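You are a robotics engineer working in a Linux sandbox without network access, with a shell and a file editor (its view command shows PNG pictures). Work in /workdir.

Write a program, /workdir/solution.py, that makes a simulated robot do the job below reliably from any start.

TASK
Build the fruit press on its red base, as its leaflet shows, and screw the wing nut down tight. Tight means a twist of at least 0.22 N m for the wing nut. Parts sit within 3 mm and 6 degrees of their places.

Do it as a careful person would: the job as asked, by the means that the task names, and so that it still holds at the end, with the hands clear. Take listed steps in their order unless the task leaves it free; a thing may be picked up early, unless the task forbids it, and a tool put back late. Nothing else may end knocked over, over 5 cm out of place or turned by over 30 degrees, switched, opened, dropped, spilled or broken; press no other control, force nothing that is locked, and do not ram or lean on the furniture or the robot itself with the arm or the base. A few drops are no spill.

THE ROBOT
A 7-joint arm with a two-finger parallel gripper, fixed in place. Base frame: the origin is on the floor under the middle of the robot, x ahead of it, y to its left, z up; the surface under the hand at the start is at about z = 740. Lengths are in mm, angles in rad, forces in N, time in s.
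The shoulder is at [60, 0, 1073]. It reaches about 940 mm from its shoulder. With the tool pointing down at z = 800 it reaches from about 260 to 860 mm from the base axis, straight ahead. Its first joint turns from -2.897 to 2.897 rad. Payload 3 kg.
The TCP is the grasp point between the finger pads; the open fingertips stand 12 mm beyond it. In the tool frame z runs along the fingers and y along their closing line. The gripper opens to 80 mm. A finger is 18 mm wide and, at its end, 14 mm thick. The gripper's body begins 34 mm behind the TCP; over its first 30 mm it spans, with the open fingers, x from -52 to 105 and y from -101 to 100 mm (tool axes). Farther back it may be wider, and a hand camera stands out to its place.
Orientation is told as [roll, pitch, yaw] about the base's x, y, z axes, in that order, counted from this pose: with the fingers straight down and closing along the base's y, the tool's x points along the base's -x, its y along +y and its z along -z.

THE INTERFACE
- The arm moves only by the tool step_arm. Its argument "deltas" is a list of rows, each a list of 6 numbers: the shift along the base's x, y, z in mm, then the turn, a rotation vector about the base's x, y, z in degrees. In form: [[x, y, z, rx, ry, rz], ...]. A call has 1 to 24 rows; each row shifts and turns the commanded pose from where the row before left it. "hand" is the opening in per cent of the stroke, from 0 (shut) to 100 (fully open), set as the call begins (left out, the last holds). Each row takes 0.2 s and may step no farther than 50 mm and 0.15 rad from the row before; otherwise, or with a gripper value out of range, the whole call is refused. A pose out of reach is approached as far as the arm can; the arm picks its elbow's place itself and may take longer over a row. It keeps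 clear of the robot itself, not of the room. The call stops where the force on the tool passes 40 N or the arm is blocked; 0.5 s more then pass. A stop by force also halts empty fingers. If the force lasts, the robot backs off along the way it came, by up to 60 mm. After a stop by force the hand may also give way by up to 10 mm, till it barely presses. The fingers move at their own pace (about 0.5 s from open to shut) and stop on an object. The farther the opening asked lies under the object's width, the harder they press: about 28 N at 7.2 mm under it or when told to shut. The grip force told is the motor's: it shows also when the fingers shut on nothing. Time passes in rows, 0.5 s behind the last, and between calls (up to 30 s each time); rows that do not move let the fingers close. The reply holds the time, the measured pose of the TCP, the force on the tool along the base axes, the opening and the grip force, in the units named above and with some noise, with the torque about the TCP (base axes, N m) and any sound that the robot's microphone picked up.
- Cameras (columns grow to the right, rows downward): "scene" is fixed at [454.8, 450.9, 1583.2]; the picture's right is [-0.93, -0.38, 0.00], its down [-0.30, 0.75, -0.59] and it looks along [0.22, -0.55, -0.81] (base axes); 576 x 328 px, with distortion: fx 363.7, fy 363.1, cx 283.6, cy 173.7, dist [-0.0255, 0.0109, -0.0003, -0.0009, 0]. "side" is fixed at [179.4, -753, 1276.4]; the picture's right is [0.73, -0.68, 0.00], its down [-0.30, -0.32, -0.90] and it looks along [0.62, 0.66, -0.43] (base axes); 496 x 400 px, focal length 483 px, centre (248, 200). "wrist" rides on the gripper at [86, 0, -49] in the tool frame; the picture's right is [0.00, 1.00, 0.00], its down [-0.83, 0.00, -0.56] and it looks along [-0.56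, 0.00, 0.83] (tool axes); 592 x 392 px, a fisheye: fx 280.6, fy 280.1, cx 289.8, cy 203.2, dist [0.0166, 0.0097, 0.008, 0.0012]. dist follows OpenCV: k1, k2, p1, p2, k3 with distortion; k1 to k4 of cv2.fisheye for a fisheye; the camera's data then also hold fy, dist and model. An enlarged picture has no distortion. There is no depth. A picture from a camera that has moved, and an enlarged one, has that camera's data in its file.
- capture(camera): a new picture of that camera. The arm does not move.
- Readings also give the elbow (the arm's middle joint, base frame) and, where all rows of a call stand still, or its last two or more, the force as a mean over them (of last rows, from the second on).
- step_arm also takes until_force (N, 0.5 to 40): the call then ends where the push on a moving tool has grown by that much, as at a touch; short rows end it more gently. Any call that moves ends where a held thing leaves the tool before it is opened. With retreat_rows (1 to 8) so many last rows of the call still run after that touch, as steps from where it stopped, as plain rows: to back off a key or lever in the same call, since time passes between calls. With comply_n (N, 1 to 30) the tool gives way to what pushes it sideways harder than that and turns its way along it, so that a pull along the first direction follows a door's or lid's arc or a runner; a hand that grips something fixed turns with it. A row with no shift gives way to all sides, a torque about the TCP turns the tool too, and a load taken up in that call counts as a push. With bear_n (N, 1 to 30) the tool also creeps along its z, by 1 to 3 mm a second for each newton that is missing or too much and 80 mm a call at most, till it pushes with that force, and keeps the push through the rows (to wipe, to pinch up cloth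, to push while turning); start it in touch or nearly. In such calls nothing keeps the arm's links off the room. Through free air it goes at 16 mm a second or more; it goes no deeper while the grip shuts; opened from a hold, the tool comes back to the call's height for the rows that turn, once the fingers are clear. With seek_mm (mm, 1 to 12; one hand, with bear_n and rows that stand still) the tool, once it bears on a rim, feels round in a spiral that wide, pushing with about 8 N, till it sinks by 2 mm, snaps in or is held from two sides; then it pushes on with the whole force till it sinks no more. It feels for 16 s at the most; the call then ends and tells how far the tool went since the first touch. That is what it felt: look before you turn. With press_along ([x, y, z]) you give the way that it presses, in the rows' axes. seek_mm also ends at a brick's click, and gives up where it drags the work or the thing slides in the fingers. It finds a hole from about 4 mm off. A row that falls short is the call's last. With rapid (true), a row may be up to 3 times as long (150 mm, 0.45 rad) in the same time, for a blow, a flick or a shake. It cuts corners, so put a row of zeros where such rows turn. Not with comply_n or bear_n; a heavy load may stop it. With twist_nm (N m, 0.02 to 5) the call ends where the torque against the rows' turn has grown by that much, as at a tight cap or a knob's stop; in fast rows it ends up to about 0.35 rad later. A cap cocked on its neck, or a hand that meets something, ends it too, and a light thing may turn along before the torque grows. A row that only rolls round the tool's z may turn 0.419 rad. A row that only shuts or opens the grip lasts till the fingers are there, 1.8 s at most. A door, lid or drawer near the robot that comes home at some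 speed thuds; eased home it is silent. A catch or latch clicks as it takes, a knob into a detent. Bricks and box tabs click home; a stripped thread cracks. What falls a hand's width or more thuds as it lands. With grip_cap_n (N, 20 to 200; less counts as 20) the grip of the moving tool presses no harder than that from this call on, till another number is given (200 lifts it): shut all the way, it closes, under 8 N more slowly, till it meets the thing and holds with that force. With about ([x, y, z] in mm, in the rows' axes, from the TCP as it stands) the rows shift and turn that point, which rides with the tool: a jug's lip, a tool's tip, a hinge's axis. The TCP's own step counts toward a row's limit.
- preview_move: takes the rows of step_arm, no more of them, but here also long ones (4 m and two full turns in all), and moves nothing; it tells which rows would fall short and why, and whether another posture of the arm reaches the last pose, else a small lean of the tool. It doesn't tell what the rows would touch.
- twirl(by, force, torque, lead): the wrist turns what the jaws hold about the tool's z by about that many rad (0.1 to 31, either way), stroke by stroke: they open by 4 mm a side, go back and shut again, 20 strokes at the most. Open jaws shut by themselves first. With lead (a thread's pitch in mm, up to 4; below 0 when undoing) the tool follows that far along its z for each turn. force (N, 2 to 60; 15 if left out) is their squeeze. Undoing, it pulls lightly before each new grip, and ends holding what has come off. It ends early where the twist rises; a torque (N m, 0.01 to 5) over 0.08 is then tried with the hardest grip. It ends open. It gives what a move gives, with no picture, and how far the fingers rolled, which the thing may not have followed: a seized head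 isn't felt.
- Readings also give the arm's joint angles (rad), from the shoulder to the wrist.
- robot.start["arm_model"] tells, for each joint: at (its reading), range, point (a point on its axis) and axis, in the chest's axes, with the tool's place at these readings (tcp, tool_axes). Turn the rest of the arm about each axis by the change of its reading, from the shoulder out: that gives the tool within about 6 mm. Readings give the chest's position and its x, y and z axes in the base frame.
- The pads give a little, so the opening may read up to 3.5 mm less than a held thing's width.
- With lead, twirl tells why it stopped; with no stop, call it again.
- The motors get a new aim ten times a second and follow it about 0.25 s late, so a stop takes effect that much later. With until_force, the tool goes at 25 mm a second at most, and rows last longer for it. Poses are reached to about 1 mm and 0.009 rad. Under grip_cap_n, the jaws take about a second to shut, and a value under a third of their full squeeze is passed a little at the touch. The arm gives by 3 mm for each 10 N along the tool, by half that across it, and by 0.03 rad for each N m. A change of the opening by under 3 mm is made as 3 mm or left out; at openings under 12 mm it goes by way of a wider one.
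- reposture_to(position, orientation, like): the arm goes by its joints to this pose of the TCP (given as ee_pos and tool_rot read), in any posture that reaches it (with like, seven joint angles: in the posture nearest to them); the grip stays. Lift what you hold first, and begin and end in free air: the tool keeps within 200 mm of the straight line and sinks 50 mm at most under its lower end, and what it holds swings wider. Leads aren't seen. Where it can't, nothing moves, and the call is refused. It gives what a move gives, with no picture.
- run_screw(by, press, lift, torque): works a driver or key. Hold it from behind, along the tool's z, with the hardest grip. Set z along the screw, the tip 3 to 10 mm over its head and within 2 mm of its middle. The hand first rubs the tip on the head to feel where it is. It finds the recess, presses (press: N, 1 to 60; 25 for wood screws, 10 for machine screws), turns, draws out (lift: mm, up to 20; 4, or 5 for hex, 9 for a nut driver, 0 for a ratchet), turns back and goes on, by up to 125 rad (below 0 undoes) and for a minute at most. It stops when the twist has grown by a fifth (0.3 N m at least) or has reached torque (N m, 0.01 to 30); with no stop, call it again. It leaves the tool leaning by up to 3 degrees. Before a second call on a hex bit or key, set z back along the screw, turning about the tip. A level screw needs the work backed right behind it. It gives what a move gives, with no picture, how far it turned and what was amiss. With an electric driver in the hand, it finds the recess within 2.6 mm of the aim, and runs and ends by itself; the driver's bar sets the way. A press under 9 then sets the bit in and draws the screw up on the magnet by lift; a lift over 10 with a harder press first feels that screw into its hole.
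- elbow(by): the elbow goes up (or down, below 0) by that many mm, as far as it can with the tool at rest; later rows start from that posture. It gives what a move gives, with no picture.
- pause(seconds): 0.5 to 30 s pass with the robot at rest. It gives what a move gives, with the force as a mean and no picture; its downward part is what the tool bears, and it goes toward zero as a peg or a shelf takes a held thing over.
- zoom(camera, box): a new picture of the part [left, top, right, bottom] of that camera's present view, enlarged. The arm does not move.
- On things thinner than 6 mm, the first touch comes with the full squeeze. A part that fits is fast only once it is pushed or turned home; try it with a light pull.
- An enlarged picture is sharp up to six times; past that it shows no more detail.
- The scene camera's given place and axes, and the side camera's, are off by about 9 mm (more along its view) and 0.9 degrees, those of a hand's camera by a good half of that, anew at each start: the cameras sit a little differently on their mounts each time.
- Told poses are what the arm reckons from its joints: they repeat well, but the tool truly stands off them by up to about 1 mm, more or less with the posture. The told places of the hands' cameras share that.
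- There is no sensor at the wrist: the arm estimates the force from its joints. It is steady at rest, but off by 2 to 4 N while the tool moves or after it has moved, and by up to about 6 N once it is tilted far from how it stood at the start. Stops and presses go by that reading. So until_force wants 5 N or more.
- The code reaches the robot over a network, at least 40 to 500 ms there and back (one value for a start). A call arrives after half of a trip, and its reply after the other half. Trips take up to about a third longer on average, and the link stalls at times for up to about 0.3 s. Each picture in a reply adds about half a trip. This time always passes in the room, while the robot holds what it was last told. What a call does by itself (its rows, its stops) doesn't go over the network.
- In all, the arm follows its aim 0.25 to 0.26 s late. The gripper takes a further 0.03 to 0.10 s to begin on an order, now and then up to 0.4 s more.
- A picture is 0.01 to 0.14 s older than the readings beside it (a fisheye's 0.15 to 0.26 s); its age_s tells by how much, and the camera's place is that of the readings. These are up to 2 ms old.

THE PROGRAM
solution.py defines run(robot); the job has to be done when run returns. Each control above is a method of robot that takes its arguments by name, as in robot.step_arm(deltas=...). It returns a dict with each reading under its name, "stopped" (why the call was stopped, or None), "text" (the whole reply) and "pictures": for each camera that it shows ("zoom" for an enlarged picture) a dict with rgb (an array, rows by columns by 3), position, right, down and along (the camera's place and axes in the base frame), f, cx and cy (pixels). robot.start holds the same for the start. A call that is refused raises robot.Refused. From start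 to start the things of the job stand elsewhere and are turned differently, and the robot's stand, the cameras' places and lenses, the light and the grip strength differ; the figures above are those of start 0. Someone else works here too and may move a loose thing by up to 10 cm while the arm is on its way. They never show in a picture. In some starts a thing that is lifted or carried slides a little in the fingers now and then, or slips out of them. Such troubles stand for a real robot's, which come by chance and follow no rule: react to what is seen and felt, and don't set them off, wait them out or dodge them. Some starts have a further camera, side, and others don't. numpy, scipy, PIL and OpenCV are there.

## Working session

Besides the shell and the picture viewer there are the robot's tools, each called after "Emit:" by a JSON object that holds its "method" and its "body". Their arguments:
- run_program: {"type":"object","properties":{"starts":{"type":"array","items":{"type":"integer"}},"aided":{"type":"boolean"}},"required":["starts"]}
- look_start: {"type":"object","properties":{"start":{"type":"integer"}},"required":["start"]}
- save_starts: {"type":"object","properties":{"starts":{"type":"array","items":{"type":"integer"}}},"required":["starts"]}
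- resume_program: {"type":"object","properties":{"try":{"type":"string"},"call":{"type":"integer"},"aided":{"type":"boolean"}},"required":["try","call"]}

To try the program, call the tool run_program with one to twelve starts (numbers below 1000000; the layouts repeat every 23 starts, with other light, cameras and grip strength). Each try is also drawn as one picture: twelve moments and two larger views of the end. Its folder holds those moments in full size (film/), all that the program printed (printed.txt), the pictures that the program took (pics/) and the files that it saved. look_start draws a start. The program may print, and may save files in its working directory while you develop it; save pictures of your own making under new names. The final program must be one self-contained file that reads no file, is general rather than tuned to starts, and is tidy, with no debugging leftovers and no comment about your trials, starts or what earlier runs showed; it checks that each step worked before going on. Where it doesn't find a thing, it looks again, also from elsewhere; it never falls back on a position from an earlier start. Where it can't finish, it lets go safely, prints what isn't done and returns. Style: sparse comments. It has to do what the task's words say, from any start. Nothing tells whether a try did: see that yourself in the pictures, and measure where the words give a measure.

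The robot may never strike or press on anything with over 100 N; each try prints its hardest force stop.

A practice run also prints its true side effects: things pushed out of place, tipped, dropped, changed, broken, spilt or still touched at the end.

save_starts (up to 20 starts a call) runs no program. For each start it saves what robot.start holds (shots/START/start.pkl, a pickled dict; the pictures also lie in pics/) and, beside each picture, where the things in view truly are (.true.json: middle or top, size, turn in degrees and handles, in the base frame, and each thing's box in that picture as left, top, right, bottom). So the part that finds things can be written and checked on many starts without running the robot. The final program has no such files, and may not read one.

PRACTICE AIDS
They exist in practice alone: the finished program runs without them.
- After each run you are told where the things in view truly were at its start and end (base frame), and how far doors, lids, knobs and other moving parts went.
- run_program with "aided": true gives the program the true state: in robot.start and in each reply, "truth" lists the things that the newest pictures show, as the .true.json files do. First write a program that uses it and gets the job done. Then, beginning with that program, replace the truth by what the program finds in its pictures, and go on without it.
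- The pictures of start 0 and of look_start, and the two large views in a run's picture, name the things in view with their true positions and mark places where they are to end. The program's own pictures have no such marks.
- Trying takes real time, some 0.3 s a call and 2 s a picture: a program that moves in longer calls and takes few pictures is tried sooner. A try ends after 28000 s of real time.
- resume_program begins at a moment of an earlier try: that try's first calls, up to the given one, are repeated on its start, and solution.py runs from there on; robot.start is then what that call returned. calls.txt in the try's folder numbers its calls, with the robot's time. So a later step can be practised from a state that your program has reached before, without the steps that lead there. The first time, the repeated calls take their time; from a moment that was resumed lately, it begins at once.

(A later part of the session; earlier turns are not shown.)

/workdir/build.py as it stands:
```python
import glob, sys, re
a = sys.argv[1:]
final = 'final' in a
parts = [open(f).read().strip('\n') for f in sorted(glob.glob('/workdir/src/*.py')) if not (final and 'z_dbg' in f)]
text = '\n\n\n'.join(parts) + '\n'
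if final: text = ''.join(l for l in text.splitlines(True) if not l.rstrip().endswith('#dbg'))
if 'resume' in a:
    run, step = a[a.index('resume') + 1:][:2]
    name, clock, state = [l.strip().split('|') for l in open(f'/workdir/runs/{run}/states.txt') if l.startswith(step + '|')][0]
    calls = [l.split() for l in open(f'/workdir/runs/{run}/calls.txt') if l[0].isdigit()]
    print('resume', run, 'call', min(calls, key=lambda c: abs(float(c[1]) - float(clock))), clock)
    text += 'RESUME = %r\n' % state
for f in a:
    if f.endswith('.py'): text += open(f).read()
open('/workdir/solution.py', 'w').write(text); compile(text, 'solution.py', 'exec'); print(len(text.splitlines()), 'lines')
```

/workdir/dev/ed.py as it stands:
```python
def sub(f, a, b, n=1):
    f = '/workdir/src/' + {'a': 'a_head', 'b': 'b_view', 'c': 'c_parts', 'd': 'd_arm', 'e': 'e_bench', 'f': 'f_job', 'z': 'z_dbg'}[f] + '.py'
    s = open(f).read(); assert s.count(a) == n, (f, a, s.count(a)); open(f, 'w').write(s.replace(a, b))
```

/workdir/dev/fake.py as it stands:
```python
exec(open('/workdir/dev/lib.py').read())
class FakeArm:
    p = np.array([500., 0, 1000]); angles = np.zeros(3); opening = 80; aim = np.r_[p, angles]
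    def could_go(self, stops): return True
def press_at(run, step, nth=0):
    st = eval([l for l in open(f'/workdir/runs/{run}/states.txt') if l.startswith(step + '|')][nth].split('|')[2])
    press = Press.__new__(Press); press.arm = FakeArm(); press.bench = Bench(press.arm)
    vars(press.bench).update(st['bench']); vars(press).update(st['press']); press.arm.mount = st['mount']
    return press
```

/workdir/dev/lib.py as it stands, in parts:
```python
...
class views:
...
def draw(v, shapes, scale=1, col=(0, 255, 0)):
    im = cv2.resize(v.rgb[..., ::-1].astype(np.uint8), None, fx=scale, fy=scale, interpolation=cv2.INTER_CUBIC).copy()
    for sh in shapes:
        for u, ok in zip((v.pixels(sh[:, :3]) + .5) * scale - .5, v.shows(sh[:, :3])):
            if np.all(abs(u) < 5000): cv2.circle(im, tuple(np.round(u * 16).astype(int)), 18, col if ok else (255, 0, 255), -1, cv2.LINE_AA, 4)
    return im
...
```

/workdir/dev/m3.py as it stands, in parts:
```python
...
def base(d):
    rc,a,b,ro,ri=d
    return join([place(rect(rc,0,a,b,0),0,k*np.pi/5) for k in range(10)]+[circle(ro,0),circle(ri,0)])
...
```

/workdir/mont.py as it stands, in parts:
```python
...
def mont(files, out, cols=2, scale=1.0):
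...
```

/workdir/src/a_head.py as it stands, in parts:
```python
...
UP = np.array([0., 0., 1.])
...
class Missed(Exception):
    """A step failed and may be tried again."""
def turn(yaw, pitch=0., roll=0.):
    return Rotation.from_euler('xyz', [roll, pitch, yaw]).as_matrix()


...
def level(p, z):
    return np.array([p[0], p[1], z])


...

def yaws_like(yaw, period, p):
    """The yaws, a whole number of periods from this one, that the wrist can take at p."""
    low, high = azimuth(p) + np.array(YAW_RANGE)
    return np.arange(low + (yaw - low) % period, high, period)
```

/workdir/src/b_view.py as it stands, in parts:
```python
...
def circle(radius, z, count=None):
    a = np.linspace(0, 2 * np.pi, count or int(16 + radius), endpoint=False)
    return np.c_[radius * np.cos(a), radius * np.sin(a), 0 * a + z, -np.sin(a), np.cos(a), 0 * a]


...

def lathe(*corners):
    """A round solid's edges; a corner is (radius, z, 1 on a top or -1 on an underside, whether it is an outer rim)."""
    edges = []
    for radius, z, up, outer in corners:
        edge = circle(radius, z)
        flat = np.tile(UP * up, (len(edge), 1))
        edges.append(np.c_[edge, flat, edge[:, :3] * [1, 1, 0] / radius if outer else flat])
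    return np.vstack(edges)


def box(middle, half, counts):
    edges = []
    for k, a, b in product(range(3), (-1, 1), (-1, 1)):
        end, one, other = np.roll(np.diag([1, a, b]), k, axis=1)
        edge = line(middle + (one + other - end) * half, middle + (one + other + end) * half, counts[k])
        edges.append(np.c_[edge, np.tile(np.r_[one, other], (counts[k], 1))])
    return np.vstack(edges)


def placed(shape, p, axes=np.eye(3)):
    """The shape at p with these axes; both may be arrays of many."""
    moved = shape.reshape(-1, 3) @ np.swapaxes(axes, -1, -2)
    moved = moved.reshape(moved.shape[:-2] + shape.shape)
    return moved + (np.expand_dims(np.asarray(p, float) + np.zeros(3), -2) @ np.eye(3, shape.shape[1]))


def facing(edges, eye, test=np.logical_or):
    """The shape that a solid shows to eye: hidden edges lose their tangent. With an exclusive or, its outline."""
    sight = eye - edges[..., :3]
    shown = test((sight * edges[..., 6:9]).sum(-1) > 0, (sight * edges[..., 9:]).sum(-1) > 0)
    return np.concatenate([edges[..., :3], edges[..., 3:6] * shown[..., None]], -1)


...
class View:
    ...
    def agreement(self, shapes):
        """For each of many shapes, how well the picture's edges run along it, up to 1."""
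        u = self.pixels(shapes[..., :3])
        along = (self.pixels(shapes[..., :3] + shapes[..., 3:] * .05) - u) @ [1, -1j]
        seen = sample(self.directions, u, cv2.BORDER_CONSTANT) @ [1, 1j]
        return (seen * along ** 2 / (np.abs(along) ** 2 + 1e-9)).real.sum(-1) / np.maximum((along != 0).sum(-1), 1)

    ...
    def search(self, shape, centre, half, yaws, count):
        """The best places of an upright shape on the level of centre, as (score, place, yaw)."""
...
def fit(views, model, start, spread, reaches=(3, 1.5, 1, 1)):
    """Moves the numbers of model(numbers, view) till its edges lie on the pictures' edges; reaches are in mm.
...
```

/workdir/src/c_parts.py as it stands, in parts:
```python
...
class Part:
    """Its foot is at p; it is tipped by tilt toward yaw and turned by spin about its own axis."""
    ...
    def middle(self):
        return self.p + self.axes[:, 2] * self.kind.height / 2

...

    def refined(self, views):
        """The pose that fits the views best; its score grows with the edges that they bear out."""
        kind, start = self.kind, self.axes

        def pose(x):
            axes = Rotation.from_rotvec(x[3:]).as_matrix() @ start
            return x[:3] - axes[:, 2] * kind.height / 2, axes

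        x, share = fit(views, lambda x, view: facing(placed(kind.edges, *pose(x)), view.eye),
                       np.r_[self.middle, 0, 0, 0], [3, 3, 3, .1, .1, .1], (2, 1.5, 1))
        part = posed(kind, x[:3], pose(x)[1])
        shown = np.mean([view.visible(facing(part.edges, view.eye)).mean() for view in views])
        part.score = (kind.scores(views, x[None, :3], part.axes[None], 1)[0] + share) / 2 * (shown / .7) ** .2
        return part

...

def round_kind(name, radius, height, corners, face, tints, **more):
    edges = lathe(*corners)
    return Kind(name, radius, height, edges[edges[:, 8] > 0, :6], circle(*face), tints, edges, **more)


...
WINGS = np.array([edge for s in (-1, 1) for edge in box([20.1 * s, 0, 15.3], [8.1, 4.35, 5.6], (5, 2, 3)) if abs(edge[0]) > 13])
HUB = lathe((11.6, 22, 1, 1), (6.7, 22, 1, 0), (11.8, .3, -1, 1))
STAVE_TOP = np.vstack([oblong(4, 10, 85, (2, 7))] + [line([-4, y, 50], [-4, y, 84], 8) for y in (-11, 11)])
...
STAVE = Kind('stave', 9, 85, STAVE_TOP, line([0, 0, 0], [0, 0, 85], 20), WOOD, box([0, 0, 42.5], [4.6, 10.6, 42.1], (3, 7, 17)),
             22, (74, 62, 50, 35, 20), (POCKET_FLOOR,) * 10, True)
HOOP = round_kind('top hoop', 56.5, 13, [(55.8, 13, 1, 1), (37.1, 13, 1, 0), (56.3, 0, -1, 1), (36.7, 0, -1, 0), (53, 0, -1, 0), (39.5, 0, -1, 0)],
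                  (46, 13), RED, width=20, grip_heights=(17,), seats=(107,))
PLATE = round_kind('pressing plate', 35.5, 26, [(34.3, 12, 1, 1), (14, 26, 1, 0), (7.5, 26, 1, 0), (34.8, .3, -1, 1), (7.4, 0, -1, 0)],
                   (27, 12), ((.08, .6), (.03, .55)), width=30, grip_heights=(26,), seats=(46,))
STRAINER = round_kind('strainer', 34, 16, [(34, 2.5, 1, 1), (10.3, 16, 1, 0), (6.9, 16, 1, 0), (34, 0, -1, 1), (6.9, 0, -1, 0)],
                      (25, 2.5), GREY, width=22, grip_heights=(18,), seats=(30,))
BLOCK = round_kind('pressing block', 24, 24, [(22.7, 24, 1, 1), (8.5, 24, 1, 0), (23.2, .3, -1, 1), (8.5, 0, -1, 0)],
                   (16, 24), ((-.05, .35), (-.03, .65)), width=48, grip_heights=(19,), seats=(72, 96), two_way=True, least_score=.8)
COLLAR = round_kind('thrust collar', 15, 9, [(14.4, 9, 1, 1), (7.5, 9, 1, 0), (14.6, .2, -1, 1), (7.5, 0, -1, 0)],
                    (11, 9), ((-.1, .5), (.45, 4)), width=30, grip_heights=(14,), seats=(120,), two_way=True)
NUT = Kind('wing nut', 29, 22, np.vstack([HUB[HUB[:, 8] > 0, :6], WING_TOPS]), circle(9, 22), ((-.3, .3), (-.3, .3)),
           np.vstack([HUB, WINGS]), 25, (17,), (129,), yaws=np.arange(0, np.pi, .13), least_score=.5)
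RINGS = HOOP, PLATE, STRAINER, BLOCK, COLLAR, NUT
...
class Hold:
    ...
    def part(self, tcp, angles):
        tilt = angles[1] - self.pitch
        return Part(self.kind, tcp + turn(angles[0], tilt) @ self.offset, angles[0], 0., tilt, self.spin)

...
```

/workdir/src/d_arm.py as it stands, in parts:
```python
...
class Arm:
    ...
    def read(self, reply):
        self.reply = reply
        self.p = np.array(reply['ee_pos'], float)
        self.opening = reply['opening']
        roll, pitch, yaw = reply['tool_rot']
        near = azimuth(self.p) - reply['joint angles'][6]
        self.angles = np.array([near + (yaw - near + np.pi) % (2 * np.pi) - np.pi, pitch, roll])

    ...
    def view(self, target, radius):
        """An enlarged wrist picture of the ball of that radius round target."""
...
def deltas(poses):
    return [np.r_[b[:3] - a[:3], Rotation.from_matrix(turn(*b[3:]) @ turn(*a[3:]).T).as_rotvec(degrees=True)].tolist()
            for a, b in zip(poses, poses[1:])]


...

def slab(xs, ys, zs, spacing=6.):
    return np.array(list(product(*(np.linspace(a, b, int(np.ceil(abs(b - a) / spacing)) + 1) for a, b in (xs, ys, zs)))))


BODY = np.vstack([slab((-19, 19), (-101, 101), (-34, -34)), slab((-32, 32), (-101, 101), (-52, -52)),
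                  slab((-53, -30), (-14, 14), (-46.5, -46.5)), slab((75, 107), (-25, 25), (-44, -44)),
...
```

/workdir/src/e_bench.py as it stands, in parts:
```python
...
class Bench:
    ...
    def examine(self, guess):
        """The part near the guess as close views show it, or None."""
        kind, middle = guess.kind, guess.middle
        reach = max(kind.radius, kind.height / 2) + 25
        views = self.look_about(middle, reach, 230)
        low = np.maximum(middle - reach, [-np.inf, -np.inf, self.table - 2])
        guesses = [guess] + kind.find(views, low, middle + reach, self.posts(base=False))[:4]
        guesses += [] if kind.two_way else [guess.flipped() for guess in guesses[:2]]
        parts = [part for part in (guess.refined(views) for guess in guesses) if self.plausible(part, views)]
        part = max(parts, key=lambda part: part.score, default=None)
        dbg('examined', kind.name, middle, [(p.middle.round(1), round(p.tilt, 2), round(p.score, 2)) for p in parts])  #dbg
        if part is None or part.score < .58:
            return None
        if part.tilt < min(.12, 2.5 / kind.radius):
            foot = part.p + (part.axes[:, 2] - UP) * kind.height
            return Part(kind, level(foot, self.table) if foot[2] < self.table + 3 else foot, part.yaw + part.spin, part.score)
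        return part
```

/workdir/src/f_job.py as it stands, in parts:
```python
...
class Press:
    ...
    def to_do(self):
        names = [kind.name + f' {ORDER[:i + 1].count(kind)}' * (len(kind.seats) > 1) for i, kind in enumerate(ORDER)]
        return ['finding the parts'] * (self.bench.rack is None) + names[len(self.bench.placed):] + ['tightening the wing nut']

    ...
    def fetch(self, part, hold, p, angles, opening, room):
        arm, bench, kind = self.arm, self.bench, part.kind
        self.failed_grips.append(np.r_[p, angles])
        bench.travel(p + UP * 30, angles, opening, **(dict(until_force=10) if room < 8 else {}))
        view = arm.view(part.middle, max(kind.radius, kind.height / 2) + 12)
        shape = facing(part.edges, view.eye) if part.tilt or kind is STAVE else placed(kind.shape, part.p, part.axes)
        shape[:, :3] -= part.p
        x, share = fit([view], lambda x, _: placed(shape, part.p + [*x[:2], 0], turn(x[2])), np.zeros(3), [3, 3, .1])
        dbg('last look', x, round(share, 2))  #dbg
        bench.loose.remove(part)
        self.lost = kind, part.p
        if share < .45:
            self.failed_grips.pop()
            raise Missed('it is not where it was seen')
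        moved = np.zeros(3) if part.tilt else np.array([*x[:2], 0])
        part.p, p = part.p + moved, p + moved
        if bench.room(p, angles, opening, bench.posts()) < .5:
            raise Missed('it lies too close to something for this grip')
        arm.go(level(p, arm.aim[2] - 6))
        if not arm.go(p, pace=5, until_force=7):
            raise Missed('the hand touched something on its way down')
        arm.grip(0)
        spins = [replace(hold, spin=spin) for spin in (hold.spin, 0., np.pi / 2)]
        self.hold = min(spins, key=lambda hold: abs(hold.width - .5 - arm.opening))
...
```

```bash
cd /workdir; sed -n '/seat top hoop/,$p' runs/029_start2/log.txt | sed 's/np.float64//g; s/array//g' | cut -c1-200 | head -14; echo; grep -A8 MISSED runs/029_start[06]/log.txt | sed 's/np.float64//g; s/array//g' | cut -c15-200; grep -h -E "unwind|repost" runs/029*/log.txt; grep -h "last look" runs/02[789]*/log.txt | awk '{print $NF}' | sort -n | head -24 | tr '\n' ' '
```

```text
[56 444] seat top hoop 0.97
[56 444] grip pressing block 0.0 [  0.   0. -19.] 0.0 [ 632.25 -380.46  759.35] [-0.52  0.    0.  ] 64 20.0
[57 448] last look [-0.35  0.14  0.  ] 0.18
[57 448] MISSED pressing block 1 it is not where it was seen
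[65 484] examined pressing block [ 631.66 -380.51  752.35] [(([ 633.2, -380.1,  753.5]), (0.08), (0.43)), (([ 633.6, -380.3,  753.4]), (0.03), (0.57)), (([ 634.4, -380.5,  752.8]), (0.01), (0.57))]
[73 520] examined pressing block [ 632.92 -381.2   752.35] [(([ 633.4, -380.2,  753.2]), (0.03), (0.48)), (([ 633.6, -380.2,  753.1]), (0.04), (0.55)), (([ 634.5, -380.4,  752.4]), (0.02), (0.54))]
[76 537] unwind [1.258, 0.279, -2.075, 2.353, 0.361, 0.742, -0.251]
[76 537] repostured [ 481.    -1.1 1139.9    0.    -0.     0. ] [-0.105, -0.433, 0.089, 2.335, 0.042, 1.237, -0.04]
[81 568] examined pressing block [ 634.85 -379.44  752.35] [(([ 633.7, -380.3,  753.2]), (0.04), (0.56)), (([ 633.7, -380.3,  753.3]), (0.03), (0.54)), (([ 635.7, -380.3,  750.6]), (0.05), (0.39))]
[90 634] unwind [2.154, -1.077, -2.36, 0.983, -0.637, 1.548, 0.244]
[90 634] repostured [ 479.7    1.  1140.1    0.     0.     0. ] [-0.108, -0.436, 0.094, 2.337, 0.044, 1.239, -0.037]
[93 651] examined pressing block [ 632.61 -380.93  752.35] [(([ 633. , -380.2,  753.5]), (0.07), (0.45)), (([ 633.6, -380.2,  753.3]), (0.04), (0.58))]
[97 672] examined pressing block [ 667.76 -272.57  754.58] [(([ 669.3, -271.6,  756.8]), (0.19), (0.37)), (([ 668.9, -275.2,  760.7]), (0.42), (0.29))]
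[105 726] examined pressing block [715.67 110.05 771.61] [(([716. , 110.1, 770.2]), (1.47), (0.24)), (([739.5, 105. , 778.9]), (1.44), (0.29)), (([740.7, 113.7, 779.6]), (1.44), (0.31)), (([741.7, 120

0/log.txt:[26 215] MISSED stave 2 it slipped out of the fingers
0/log.txt-[34 279] examined stave [738.7   82.74 747.1 ] [(([738.1,  82.7, 744.8]), (1.57), (0.9)), (([738.1,  82.7, 744.8]), (1.57), (0.91)), (([737.8,  83.1, 748.3]), (1.57), (0.66)), 
0/log.txt-[34 279] found stave [780.29  77.78 744.78] 3.025862629191889 1.5707423897768473 3.073405778718828 0.9086463865766011
0/log.txt-[34 279] stave [811.43 119.89 745.14] [-0.04  0.    0.  ] pocket 1.26 -1.88
0/log.txt-[34 279] grip stave 17.6 [ 11.14   0.   -76.2 ] -0.97 [704.6   86.58 755.93] [3.03 0.6  0.  ] 38.63 20.0
0/log.txt-[35 287] last look [ 0.11  0.48 -0.  ] 0.93
0/log.txt-[35 287] preview would fall short: row 21 (row 21: joint 5 at its end (1 is at the shoulder); short by 4.0 mm and 0.0 rad; no clear posture reaches the last pose from here; it 
0/log.txt-[35 287] set down [ 569.93 -199.86  815.57] [-0.9  -0.97  0.  ] 0.0
0/log.txt-[36 316] held stave [ 0.92  0.   -0.51] -1.2 deg 1.00

0/log.txt:[67 678] MISSED top hoop it is not where it was seen
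0/log.txt-[75 749] examined top hoop [623.68  59.19 745.94] [(([623.9,  59.5, 745.5]), (0.01), (0.79)), (([623.9,  59.5, 745.4]), (0.01), (0.79)), (([623.7,  58.8, 748.7]), (0.08), (0.63
0/log.txt-[75 749] found top hoop [623.9   59.45 739.44] 1.1530455924557035 0.0 0.0 0.7934147472845186
0/log.txt-[75 749] grip top hoop 0.0 [ -0.   46.5 -17. ] 0.0 [628.81  13.21 756.44] [0.11 0.   0.  ] 36 13.57
0/log.txt-[76 785] last look [-0.48 -0.04  0.02] 0.76
0/log.txt-[77 801] held top hoop [ 0.32  0.   -4.91] 0.6 deg 0.71
0/log.txt-[77 801] release [ 753.6 -145.4  869.8] 5.8 of 6.0
0/log.txt-[78 814] seat top hoop 0.97
0/log.txt-[78 814] grip pressing block 0.0 [  0.   0. -19.] 0.0 [ 689.6  -455.47  758.44] [-0.52  0.    0.  ] 64 20.0

6/log.txt:[61 519] MISSED pressing block 2 it is not where it was seen
6/log.txt-[64 533] unwind [1.876, 0.368, -2.3, 2.47, 0.412, 0.749, -0.298]
6/log.txt-[64 533] repostured [ 479.8   -0.2 1138.7    0.    -0.     0. ] [-0.155, -0.44, 0.134, 2.342, 0.063, 1.234, -0.054]
6/log.txt-[69 569] examined pressing block [ 548.71 -262.75  751.11] [(([ 546. , -264.1,  751.5]), (0.01), (0.55)), (([ 545.7, -264. ,  751.9]), (0.02), (0.63))]
6/log.txt-[69 569] found pressing block [ 545.69 -264.23  739.11] -3.970117205522132 0.0 0.0 0.626499341023626
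6/log.txt-[69 569] grip pressing block 0.0 [  0.   0. -19.] 0.0 [ 545.69 -264.23  758.11] [-0.57  0.    0.  ] 64 20.0
6/log.txt-[70 580] last look [-0.16  0.01  0.06] 0.74
6/log.txt-[71 595] held pressing block [ 0.62  0.   -0.06] 0.1 deg 0.92
6/log.txt-[71 595] release [610.3  50.3 872.3] 47.9 of 47.8
[36 316] unwind [-2.072, -1.004, 1.758, 2.608, -0.33, -0.447, 1.436]
[36 316] repostured [ 480.1    0.3 1139.9   -0.    -0.     0. ] [-0.103, -0.436, 0.091, 2.339, 0.04, 1.236, -0.033]
[76 537] unwind [1.258, 0.279, -2.075, 2.353, 0.361, 0.742, -0.251]
[76 537] repostured [ 481.    -1.1 1139.9    0.    -0.     0. ] [-0.105, -0.433, 0.089, 2.335, 0.042, 1.237, -0.04]
[90 634] unwind [2.154, -1.077, -2.36, 0.983, -0.637, 1.548, 0.244]
[90 634] repostured [ 479.7    1.  1140.1    0.     0.     0. ] [-0.108, -0.436, 0.094, 2.337, 0.044, 1.239, -0.037]
[64 533] unwind [1.876, 0.368, -2.3, 2.47, 0.412, 0.749, -0.298]
[64 533] repostured [ 479.8   -0.2 1138.7    0.    -0.     0. ] [-0.155, -0.44, 0.134, 2.342, 0.063, 1.234, -0.054]
0.02 0.05 0.07 0.18 0.22 0.24 0.5 0.51 0.57 0.58 0.6 0.62 0.62 0.62 0.62 0.62 0.63 0.64 0.64 0.64 0.65 0.65 0.66 0.66 
```

```bash
cd /workdir; cat > dev/t.py <<'E'
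exec(open('/workdir/dev/fake.py').read())
V = views('runs/029_start2'); part = Part(BLOCK, np.array([634.3, -380.4, 740.3]))
ims = [draw(V[i], [facing(part.edges, V[i].eye)[lambda: 0] if False else (lambda s: s[s[:, 3:].any(1)])(facing(part.edges, V[i].eye))], 1) for i in (57, 62, 63, 64, 65)]
W = views('runs/029_start6'); part = Part(BLOCK, np.array([545.7, -264.2, 740]))
ims += [draw(W[i], [(lambda s: s[s[:, 3:].any(1)])(facing(part.edges, W[i].eye))], 1) for i in (68, 69, 70)]
mont(ims, 'pics/t.png', 4, .8)
E
python3 dev/t.py 2>/dev/null; grep -h -B1 "last look" runs/02[789]*/log.txt | paste - - - | awk '{for(i=1;i<=NF;i++) if($i=="look"){k=i}; s=$0; sub(/.*last look[^]]*\] /,"",s); split(s,a," "); print $4, $5, a[1]}' | sort | awk '{k=$1" "$2; if ($1 ~ /^\[/) k="stave"; v[k]=v[k]" "$3} END {for (k in v) if (k!="stave") print k, v[k]}' | cut -c1-250
```

```text
strainer 360  0.24 0.84
thrust collar  0.51 0.57 0.58 0.6 0.62 0.63 0.64 0.64 0.64 0.7 0.72 0.74 0.74 0.77 0.89 1.0
stave 17.6  0.93
strainer 0.0  0.81 0.82 0.84 0.84 0.85 0.87
pressing block  0.02 0.18 0.66 0.68 0.69 0.69 0.71 0.73 0.73 0.73 0.73 0.74 0.74 0.74 0.74 0.74 0.74 0.74 0.76 0.76 0.76 0.77 0.77 0.79 0.79 0.79 0.79 0.79 0.79 0.79 0.81 0.81 0.81
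strainer 346  0.82
strainer 328  0.76
wing nut  0.62 0.66 0.66 0.7 0.77 0.77 0.79 0.79 0.81 0.82 0.88 0.88 0.89
top hoop  0.22 0.65 0.69 0.7 0.7 0.7 0.7 0.71 0.72 0.72 0.72 0.73 0.73 0.74 0.74 0.76 0.76 0.76 0.77 0.77 0.78 0.78 0.79 0.8 0.8 0.83 0.87
strainer 460  0.88
strainer 442  0.84
strainer 374  0.84
strainer 0.2  0.9
pressing plate  0.05 0.5 0.87 0.87 0.88 0.88 0.89 0.89 0.89 0.9 0.9 0.9 0.9 0.91 0.92 0.94 0.94 0.94 0.95 0.99
strainer 480  0.86
strainer 394  0.81 0.83
strainer 446  0.83
strainer 476  0.83
strainer 314  0.07
```

View /workdir/pics/t.png

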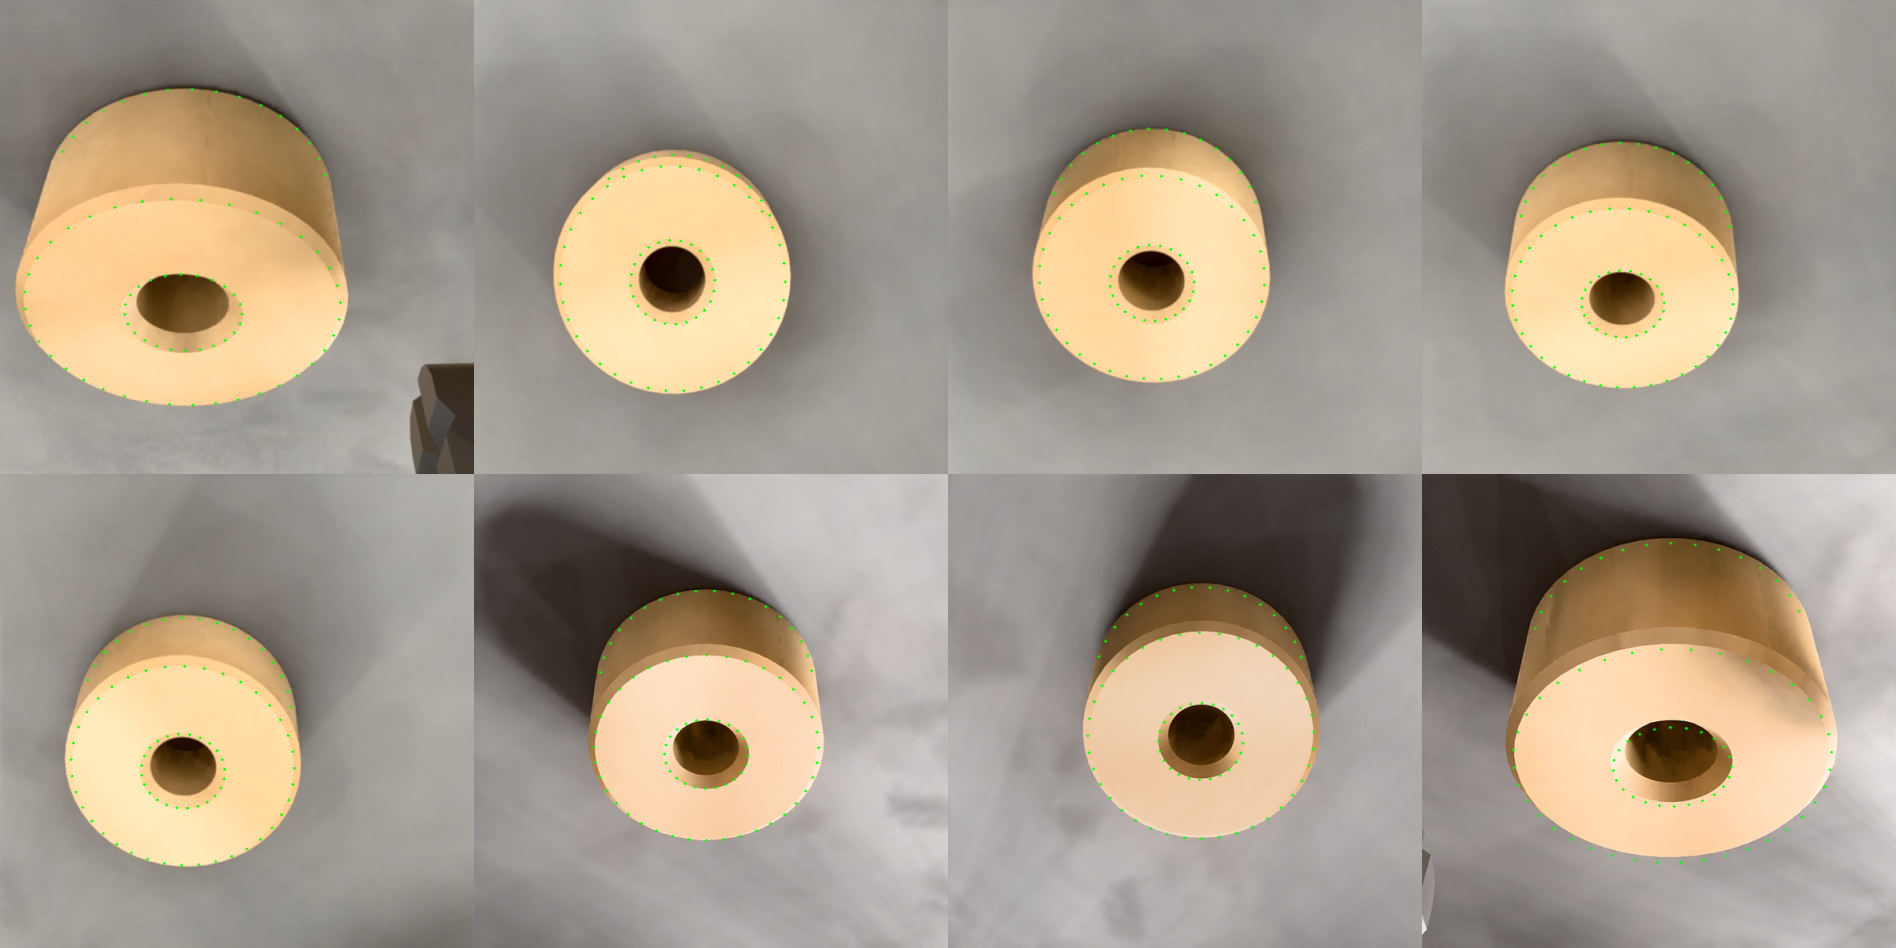

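```bash
cd /workdir; python3 - <<'E'
exec(open('/workdir/dev/ed.py').read())
s = open('src/b_view.py').read()
a = s.index("def lathe("); b = s.index("def box(")
s = s[:a] + '''def lathe(*corners):
    """A round solid's edges; a corner is its radius, its z and the way its two faces look, in degrees outward from up."""
    edges = []
    for radius, z, *faces in corners:
        edge = circle(radius, z)
        edges.append(np.hstack([edge] + [edge[:, :3] * [1, 1, 0] * np.sin(a) / radius + UP * np.cos(a) for a in np.radians(faces)]))
    return np.vstack(edges)


''' + s[b:]
open('src/b_view.py', 'w').write(s)
sub('c', "HUB = lathe((11.6, 22, 1, 1), (6.7, 22, 1, 0), (11.8, .3, -1, 1))", "HUB = lathe((11.6, 22, 0, 90), (6.7, 22, 0, 0), (11.8, .3, 180, 90))")
sub('c', "HUB[HUB[:, 8] > 0, :6]", "HUB[HUB[:, 8] == 1, :6]")
sub('c', "edges[edges[:, 8] > 0, :6]", "edges[edges[:, 8] == 1, :6]")
sub('c', "[(55.8, 13, 1, 1), (37.1, 13, 1, 0), (56.3, 0, -1, 1), (36.7, 0, -1, 0), (53, 0, -1, 0), (39.5, 0, -1, 0)]", "[(55.8, 13, 0, 90), (37.1, 13, 0, 0), (56.3, 0, 180, 90)] + [(r, 0, 180, 180) for r in (36.7, 39.5, 53)]")
sub('c', "[(34.3, 12, 1, 1), (14, 26, 1, 0), (7.5, 26, 1, 0), (34.8, .3, -1, 1), (7.4, 0, -1, 0)]", "[(34.3, 12, 0, 90), (14, 26, 0, 0), (7.5, 26, 0, 0), (34.8, .3, 180, 90), (7.4, 0, 180, 180)]")
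sub('c', "[(34, 2.5, 1, 1), (10.3, 16, 1, 0), (6.9, 16, 1, 0), (34, 0, -1, 1), (6.9, 0, -1, 0)]", "[(34, 2.5, 0, 90), (10.3, 16, 0, 0), (6.9, 16, 0, 0), (34, 0, 180, 90), (6.9, 0, 180, 180)]")
sub('c', "[(22.7, 24, 1, 1), (8.5, 24, 1, 0), (23.2, .3, -1, 1), (8.5, 0, -1, 0)]", "chamfered(24, 7, 24, 1.5)")
sub('c', "[(14.4, 9, 1, 1), (7.5, 9, 1, 0), (14.6, .2, -1, 1), (7.5, 0, -1, 0)]", "chamfered(15, 6.75, 9, .8)")
sub('c', "def round_kind(", '''def chamfered(radius, bore, height, c):
    upper = [(radius - c, height, 0, 0), (radius, height - c, 45, 90), (bore + c, height, 0, 0), (bore, height - c, -45, -45)]
    return upper + [(r, height - z, 180 - a, 180 - b) for r, z, a, b in upper]


def round_kind(''')
E
cat > dev/t_last.py <<'E'
exec(open('/workdir/dev/fake.py').read())
import re
from collections import defaultdict
R = defaultdict(list); K = {k.name: k for k in RINGS}
def old(view, part):
    shape = placed(part.kind.shape, 0, part.axes)
    return fit([view], lambda x, _: placed(shape, part.p + [*x[:2], 0], turn(x[2])), np.zeros(3), [3, 3, .1])
def new(view, part):
    shape = facing(part.edges, view.eye); shape[:, :3] -= part.p
    steps = slab((-5, 5), (-5, 5), (0, 0), .4)
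    sc = view.agreement(placed(shape, part.p + steps))
    x, share = fit([view], lambda x, _: placed(shape, part.p + [*x[:2], 0], turn(x[2])), steps[sc.argmax()], [2, 2, .1], (1, .7, .7))
    return x, share, sc.max()
for run in sorted(f[5:] for f in glob.glob('runs/02[789]_start*')):
    V = views('runs/' + run); kind = None
    for l in open(f'runs/{run}/log.txt'):
        m = re.search(r'\] grip ([a-z ]+) ', l)
        if m: kind = K.get(m.group(1))
        if '] stave ' in l: kind = None
        if 'last look' in l and kind and kind is not NUT:
            v = V[int(l[1:].split()[0])]; part = Part(kind, v.d['target'] - UP * kind.height / 2)
            (x0, s0), (x1, s1, a1) = old(v, part), new(v, part)
            R[kind.name].append((s0, s1, a1, np.hypot(*(x1 - x0)[:2]), np.hypot(*x1[:2])))
for k, r in R.items():
    r = np.array(sorted(r, key=lambda q: q[1])); print(k, len(r)); print(r[:12].T); print('median', np.median(r, 0))
E
python3 dev/t_last.py
```

```text
strainer 20
[[0.06 0.3  0.85 0.84 0.84 0.83 0.84 0.88 0.81 0.8  0.84 0.85]
 [0.08 0.24 0.79 0.85 0.85 0.85 0.85 0.86 0.86 0.86 0.87 0.87]
 [0.05 0.07 0.87 0.88 0.88 0.81 0.77 0.86 0.87 0.83 0.9  0.85]
 [4.79 4.44 0.12 0.12 0.06 0.03 0.13 0.11 0.08 0.06 0.09 0.19]
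 [5.18 4.41 1.24 0.54 0.35 0.83 0.93 0.45 0.08 1.04 0.55 0.49]]
median [0.84 0.87 0.85 0.11 0.47]
pressing plate 20
[[0.05 0.88 0.83 0.87 0.9  0.88 0.88 0.91 0.88 0.93 0.56 0.92]
 [0.04 0.76 0.77 0.78 0.8  0.81 0.82 0.83 0.83 0.84 0.87 0.87]
 [0.03 0.77 0.71 0.7  0.68 0.75 0.66 0.69 0.68 0.77 0.7  0.82]
 [5.58 0.07 0.03 0.02 0.07 0.05 0.01 0.03 0.03 0.03 1.95 0.02]
 [6.3  0.21 1.07 1.11 2.61 1.51 0.87 0.43 0.65 1.01 1.38 0.35]]
median [0.91 0.86 0.72 0.04 0.85]
top hoop 27
[[0.26 0.7  0.8  0.69 0.8  0.79 0.7  0.69 0.73 0.77 0.85 0.7 ]
 [0.19 0.66 0.66 0.66 0.68 0.69 0.7  0.7  0.71 0.72 0.73 0.75]
 [0.04 0.7  0.81 0.77 0.8  0.81 0.8  0.77 0.77 0.84 0.82 0.76]
 [5.57 0.52 0.01 0.58 0.01 0.73 1.14 0.89 0.77 0.23 0.04 0.51]
 [5.1  4.32 1.1  1.7  1.08 1.08 0.32 0.73 0.66 0.87 1.08 0.91]]
median [0.73 0.75 0.77 0.58 0.82]
pressing block 33
[[0.03 0.56 0.52 0.58 0.58 0.58 0.76 0.81 0.73 0.74 0.65 0.71]
 [0.02 0.52 0.54 0.58 0.63 0.69 0.71 0.71 0.72 0.72 0.72 0.72]
 [0.02 0.71 0.67 0.76 0.9  0.84 0.81 0.82 0.75 0.81 0.82 0.77]
 [3.54 0.52 0.59 0.1  0.43 0.28 0.17 0.23 0.12 0.26 0.09 0.09]
 [4.44 1.69 1.42 1.64 1.52 0.85 0.23 1.76 0.39 1.58 0.59 0.34]]
median [0.76 0.74 0.81 0.1  1.31]
thrust collar 16
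[[0.85 0.42 0.7  1.   0.81 0.89 0.77 0.74 0.98 0.92 0.92 0.87]
 [0.63 0.66 0.69 0.8  0.8  0.81 0.81 0.81 0.82 0.83 0.83 0.83]
 [0.83 0.68 0.59 0.86 0.79 0.75 0.74 0.75 0.82 0.8  0.73 0.76]
 [0.14 0.28 0.1  0.06 0.06 0.08 0.   0.05 0.07 0.09 0.03 0.05]
 [0.95 0.43 0.08 1.39 0.59 0.76 0.64 0.51 0.57 0.46 1.05 0.18]]
median [0.91 0.81 0.78 0.06 0.58]
```

```bash
cd /workdir; python3 - <<'E'
exec(open('/workdir/dev/ed.py').read())
s = open('src/f_job.py').read()
a = s.index("        shape = facing(part.edges, view.eye) if part.tilt"); b = s.index("        part.p, p = part.p + moved")
s = s[:a] + """        moved = part.shift_in(view)
        bench.loose.remove(part)
        self.lost = kind, part.p
        if moved is None:
            self.failed_grips.pop()
            raise Missed('it is not where it was seen')
""" + s[b:]
open('src/f_job.py', 'w').write(s)
sub('c', '''    def refined(self''', '''    def shift_in(self, view):
        """How far the view shows the part from its place, or None if it isn't there."""
        shape, steps = facing(self.edges, view.eye), slab((-5, 5), (-5, 5), (0, 0), .4)
        scores = view.agreement(placed(shape, steps))
        x, share = fit([view], lambda x, _: placed(shape, level(x, 0)), steps[scores.argmax(), :2], [2, 2], (1, .7, .7))
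        dbg('last look', self.kind.name, x, round(scores.max(), 2), round(share, 2))  #dbg
        if scores.max() > .35:
            return level(x, 0) * (not self.tilt)

    def refined(self''')
slab = '''def slab(xs, ys, zs, spacing=6.):
    return np.array(list(product(*(np.linspace(a, b, int(np.ceil(abs(b - a) / spacing)) + 1) for a, b in (xs, ys, zs)))))


'''
sub('d', slab, '')
sub('a', "def yaws_like(", slab + "def yaws_like(")
E
cat > dev/t_exam.py <<'E'
exec(open('/workdir/dev/fake.py').read())
import re
K = {k.name: k for k in RINGS + (STAVE,)}
def dbg(*a): print('      ', [(m.tolist(), float(t), float(s)) for m, t, s in sorted(a[3], key=lambda q: -q[2])[:3]])
for run, step, n in (('029_start2', 'pressing block 1', 6), ('029_start6', 'pressing block 2', 3), ('028_start3', 'pressing block 2', 5), ('028_start8', 'thrust collar', 3)):
    V = views('runs/' + run); b = press_at(run, step, 1).bench
    for l in [l for l in open(f'runs/{run}/log.txt') if 'examined' in l][:n]:
        m = re.search(r'^\[(\d+) \d+\] examined ([a-z ]+) \[(.*?)\]', l); i = int(m.group(1)); kind = K[m.group(2)]
        mid = np.array(m.group(3).split(), float)
        b.look_about = lambda *a: V[i - 3:i + 1]
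        print(run, kind.name, mid); t = time.time()
        part = b.examine(Part(kind, mid - UP * kind.height / 2))
E
python3 dev/t_exam.py
```

```text
029_start2 pressing block [ 631.66 -380.51  752.35]
       [([634.0, -380.5, 752.7], 0.0, 0.73), ([633.9, -380.5, 752.8], 0.01, 0.64)]
029_start2 pressing block [ 632.92 -381.2   752.35]
       [([634.1, -380.5, 752.4], 0.0, 0.7), ([634.1, -380.5, 752.4], 0.0, 0.7)]
029_start2 pressing block [ 634.85 -379.44  752.35]
       [([634.1, -380.5, 752.7], 0.0, 0.73), ([634.1, -380.5, 752.7], 0.0, 0.72)]
029_start2 pressing block [ 632.61 -380.93  752.35]
       [([633.9, -380.5, 752.8], 0.0, 0.72), ([633.9, -380.5, 752.8], 0.0, 0.72)]
029_start2 pressing block [ 667.76 -272.57  754.58]
       [([667.9, -274.4, 756.5], 0.18, 0.37)]
029_start2 pressing block [715.67 110.05 771.61]
       [([720.0, 131.2, 771.0], 1.45, 0.32), ([719.8, 133.5, 775.0], 1.46, 0.27), ([721.3, 133.7, 761.1], 1.5, 0.19)]
029_start6 pressing block [ 548.71 -262.75  751.11]
       [([545.7, -264.3, 751.6], 0.01, 0.74), ([546.1, -264.2, 751.5], 0.08, 0.46)]
028_start3 pressing block [ 710.85 -100.73  847.77]
       [([710.3, -100.5, 848.0], 0.01, 0.66), ([710.3, -100.4, 848.0], 0.01, 0.65)]
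028_start3 pressing block [870.22 -22.82 795.2 ]
       []
028_start3 pressing block [ 710.34 -100.13  846.68]
       [([710.2, -100.4, 847.9], 0.01, 0.68), ([710.2, -100.4, 847.9], 0.01, 0.67), ([710.1, -101.4, 850.1], 0.11, 0.47)]
028_start3 pressing block [828.38 -12.53 829.96]
       []
028_start3 pressing block [ 711.33 -100.61  846.97]
       [([710.2, -100.3, 848.0], 0.01, 0.66), ([710.2, -100.3, 848.0], 0.01, 0.65), ([711.8, -101.0, 850.9], 0.18, 0.45)]
028_start8 strainer [ 557.9  -452.29  747.66]
       [([557.3, -451.9, 747.9], 0.0, 0.84), ([557.3, -451.9, 747.9], 0.0, 0.83), ([557.4, -452.5, 746.7], 3.06, 0.38)]
028_start8 thrust collar [ 646.65 -404.06  744.16]
       [([647.1, -404.0, 743.9], 0.0, 0.74), ([647.1, -404.0, 743.9], 0.0, 0.73)]
```

```bash
cd /workdir; python3 - <<'E'
exec(open('/workdir/dev/ed.py').read())
sub('e', "part.score < .58", "part.score < .55")
sub('e', "[(p.middle.round(1), round(p.tilt, 2), round(p.score, 2)) for p in parts]", "[(p.middle.round(1).tolist(), round(float(p.tilt), 2), round(float(p.score), 2)) for p in sorted(parts, key=lambda p: -p.score)[:3]]")
E
sed -i 's/^def dbg(\*a): print(.      ., \[.*/def dbg(*a): print("      ", a[3])/' dev/t_exam.py
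cat > dev/x_slip.py <<'E'


class _Slippy:
    def __init__(self, press, chance):
        self.press, self.real, self.left, self.done, self.chance = press, press.arm.robot, None, set(), chance
        self.rng = np.random.default_rng(int(abs(press.arm.p[0] * press.arm.p[1])) + SEED)
    def __getattr__(self, name): return getattr(self.real, name)
    def step_arm(self, deltas, **o):
        press = self.press
        if not press.hold:
            self.left = None
        elif press.to_do()[0] not in self.done:
            self.done.add(press.to_do()[0])
            if self.rng.random() < self.chance(press.hold.kind): self.left = int(self.rng.integers(5, 50))
        if self.left is not None and 'until_force' not in o:
            if self.left < len(deltas):
                if self.left > 0: self.real.step_arm(deltas=deltas[:self.left], **o)
                r = self.real.step_arm(deltas=deltas[max(self.left, 0):][:3], hand=min(100, (press.arm.opening + 6) / .8))
                r['text'] += '\nleft the tool'; r['stopped'] = 'left the tool'; self.left = None
                dbg('DROP', press.to_do()[0], np.array(r['ee_pos']) - press.bench.base.p)
                return r
            self.left -= len(deltas) + 2
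        return self.real.step_arm(deltas=deltas, **o)


SEED = 1
def experiment(press):
    press.arm.robot = _Slippy(press, lambda kind: .5 if kind is STAVE else .8)
E
python3 build.py dev/x_slip.py
```

```text
1537 lines
```

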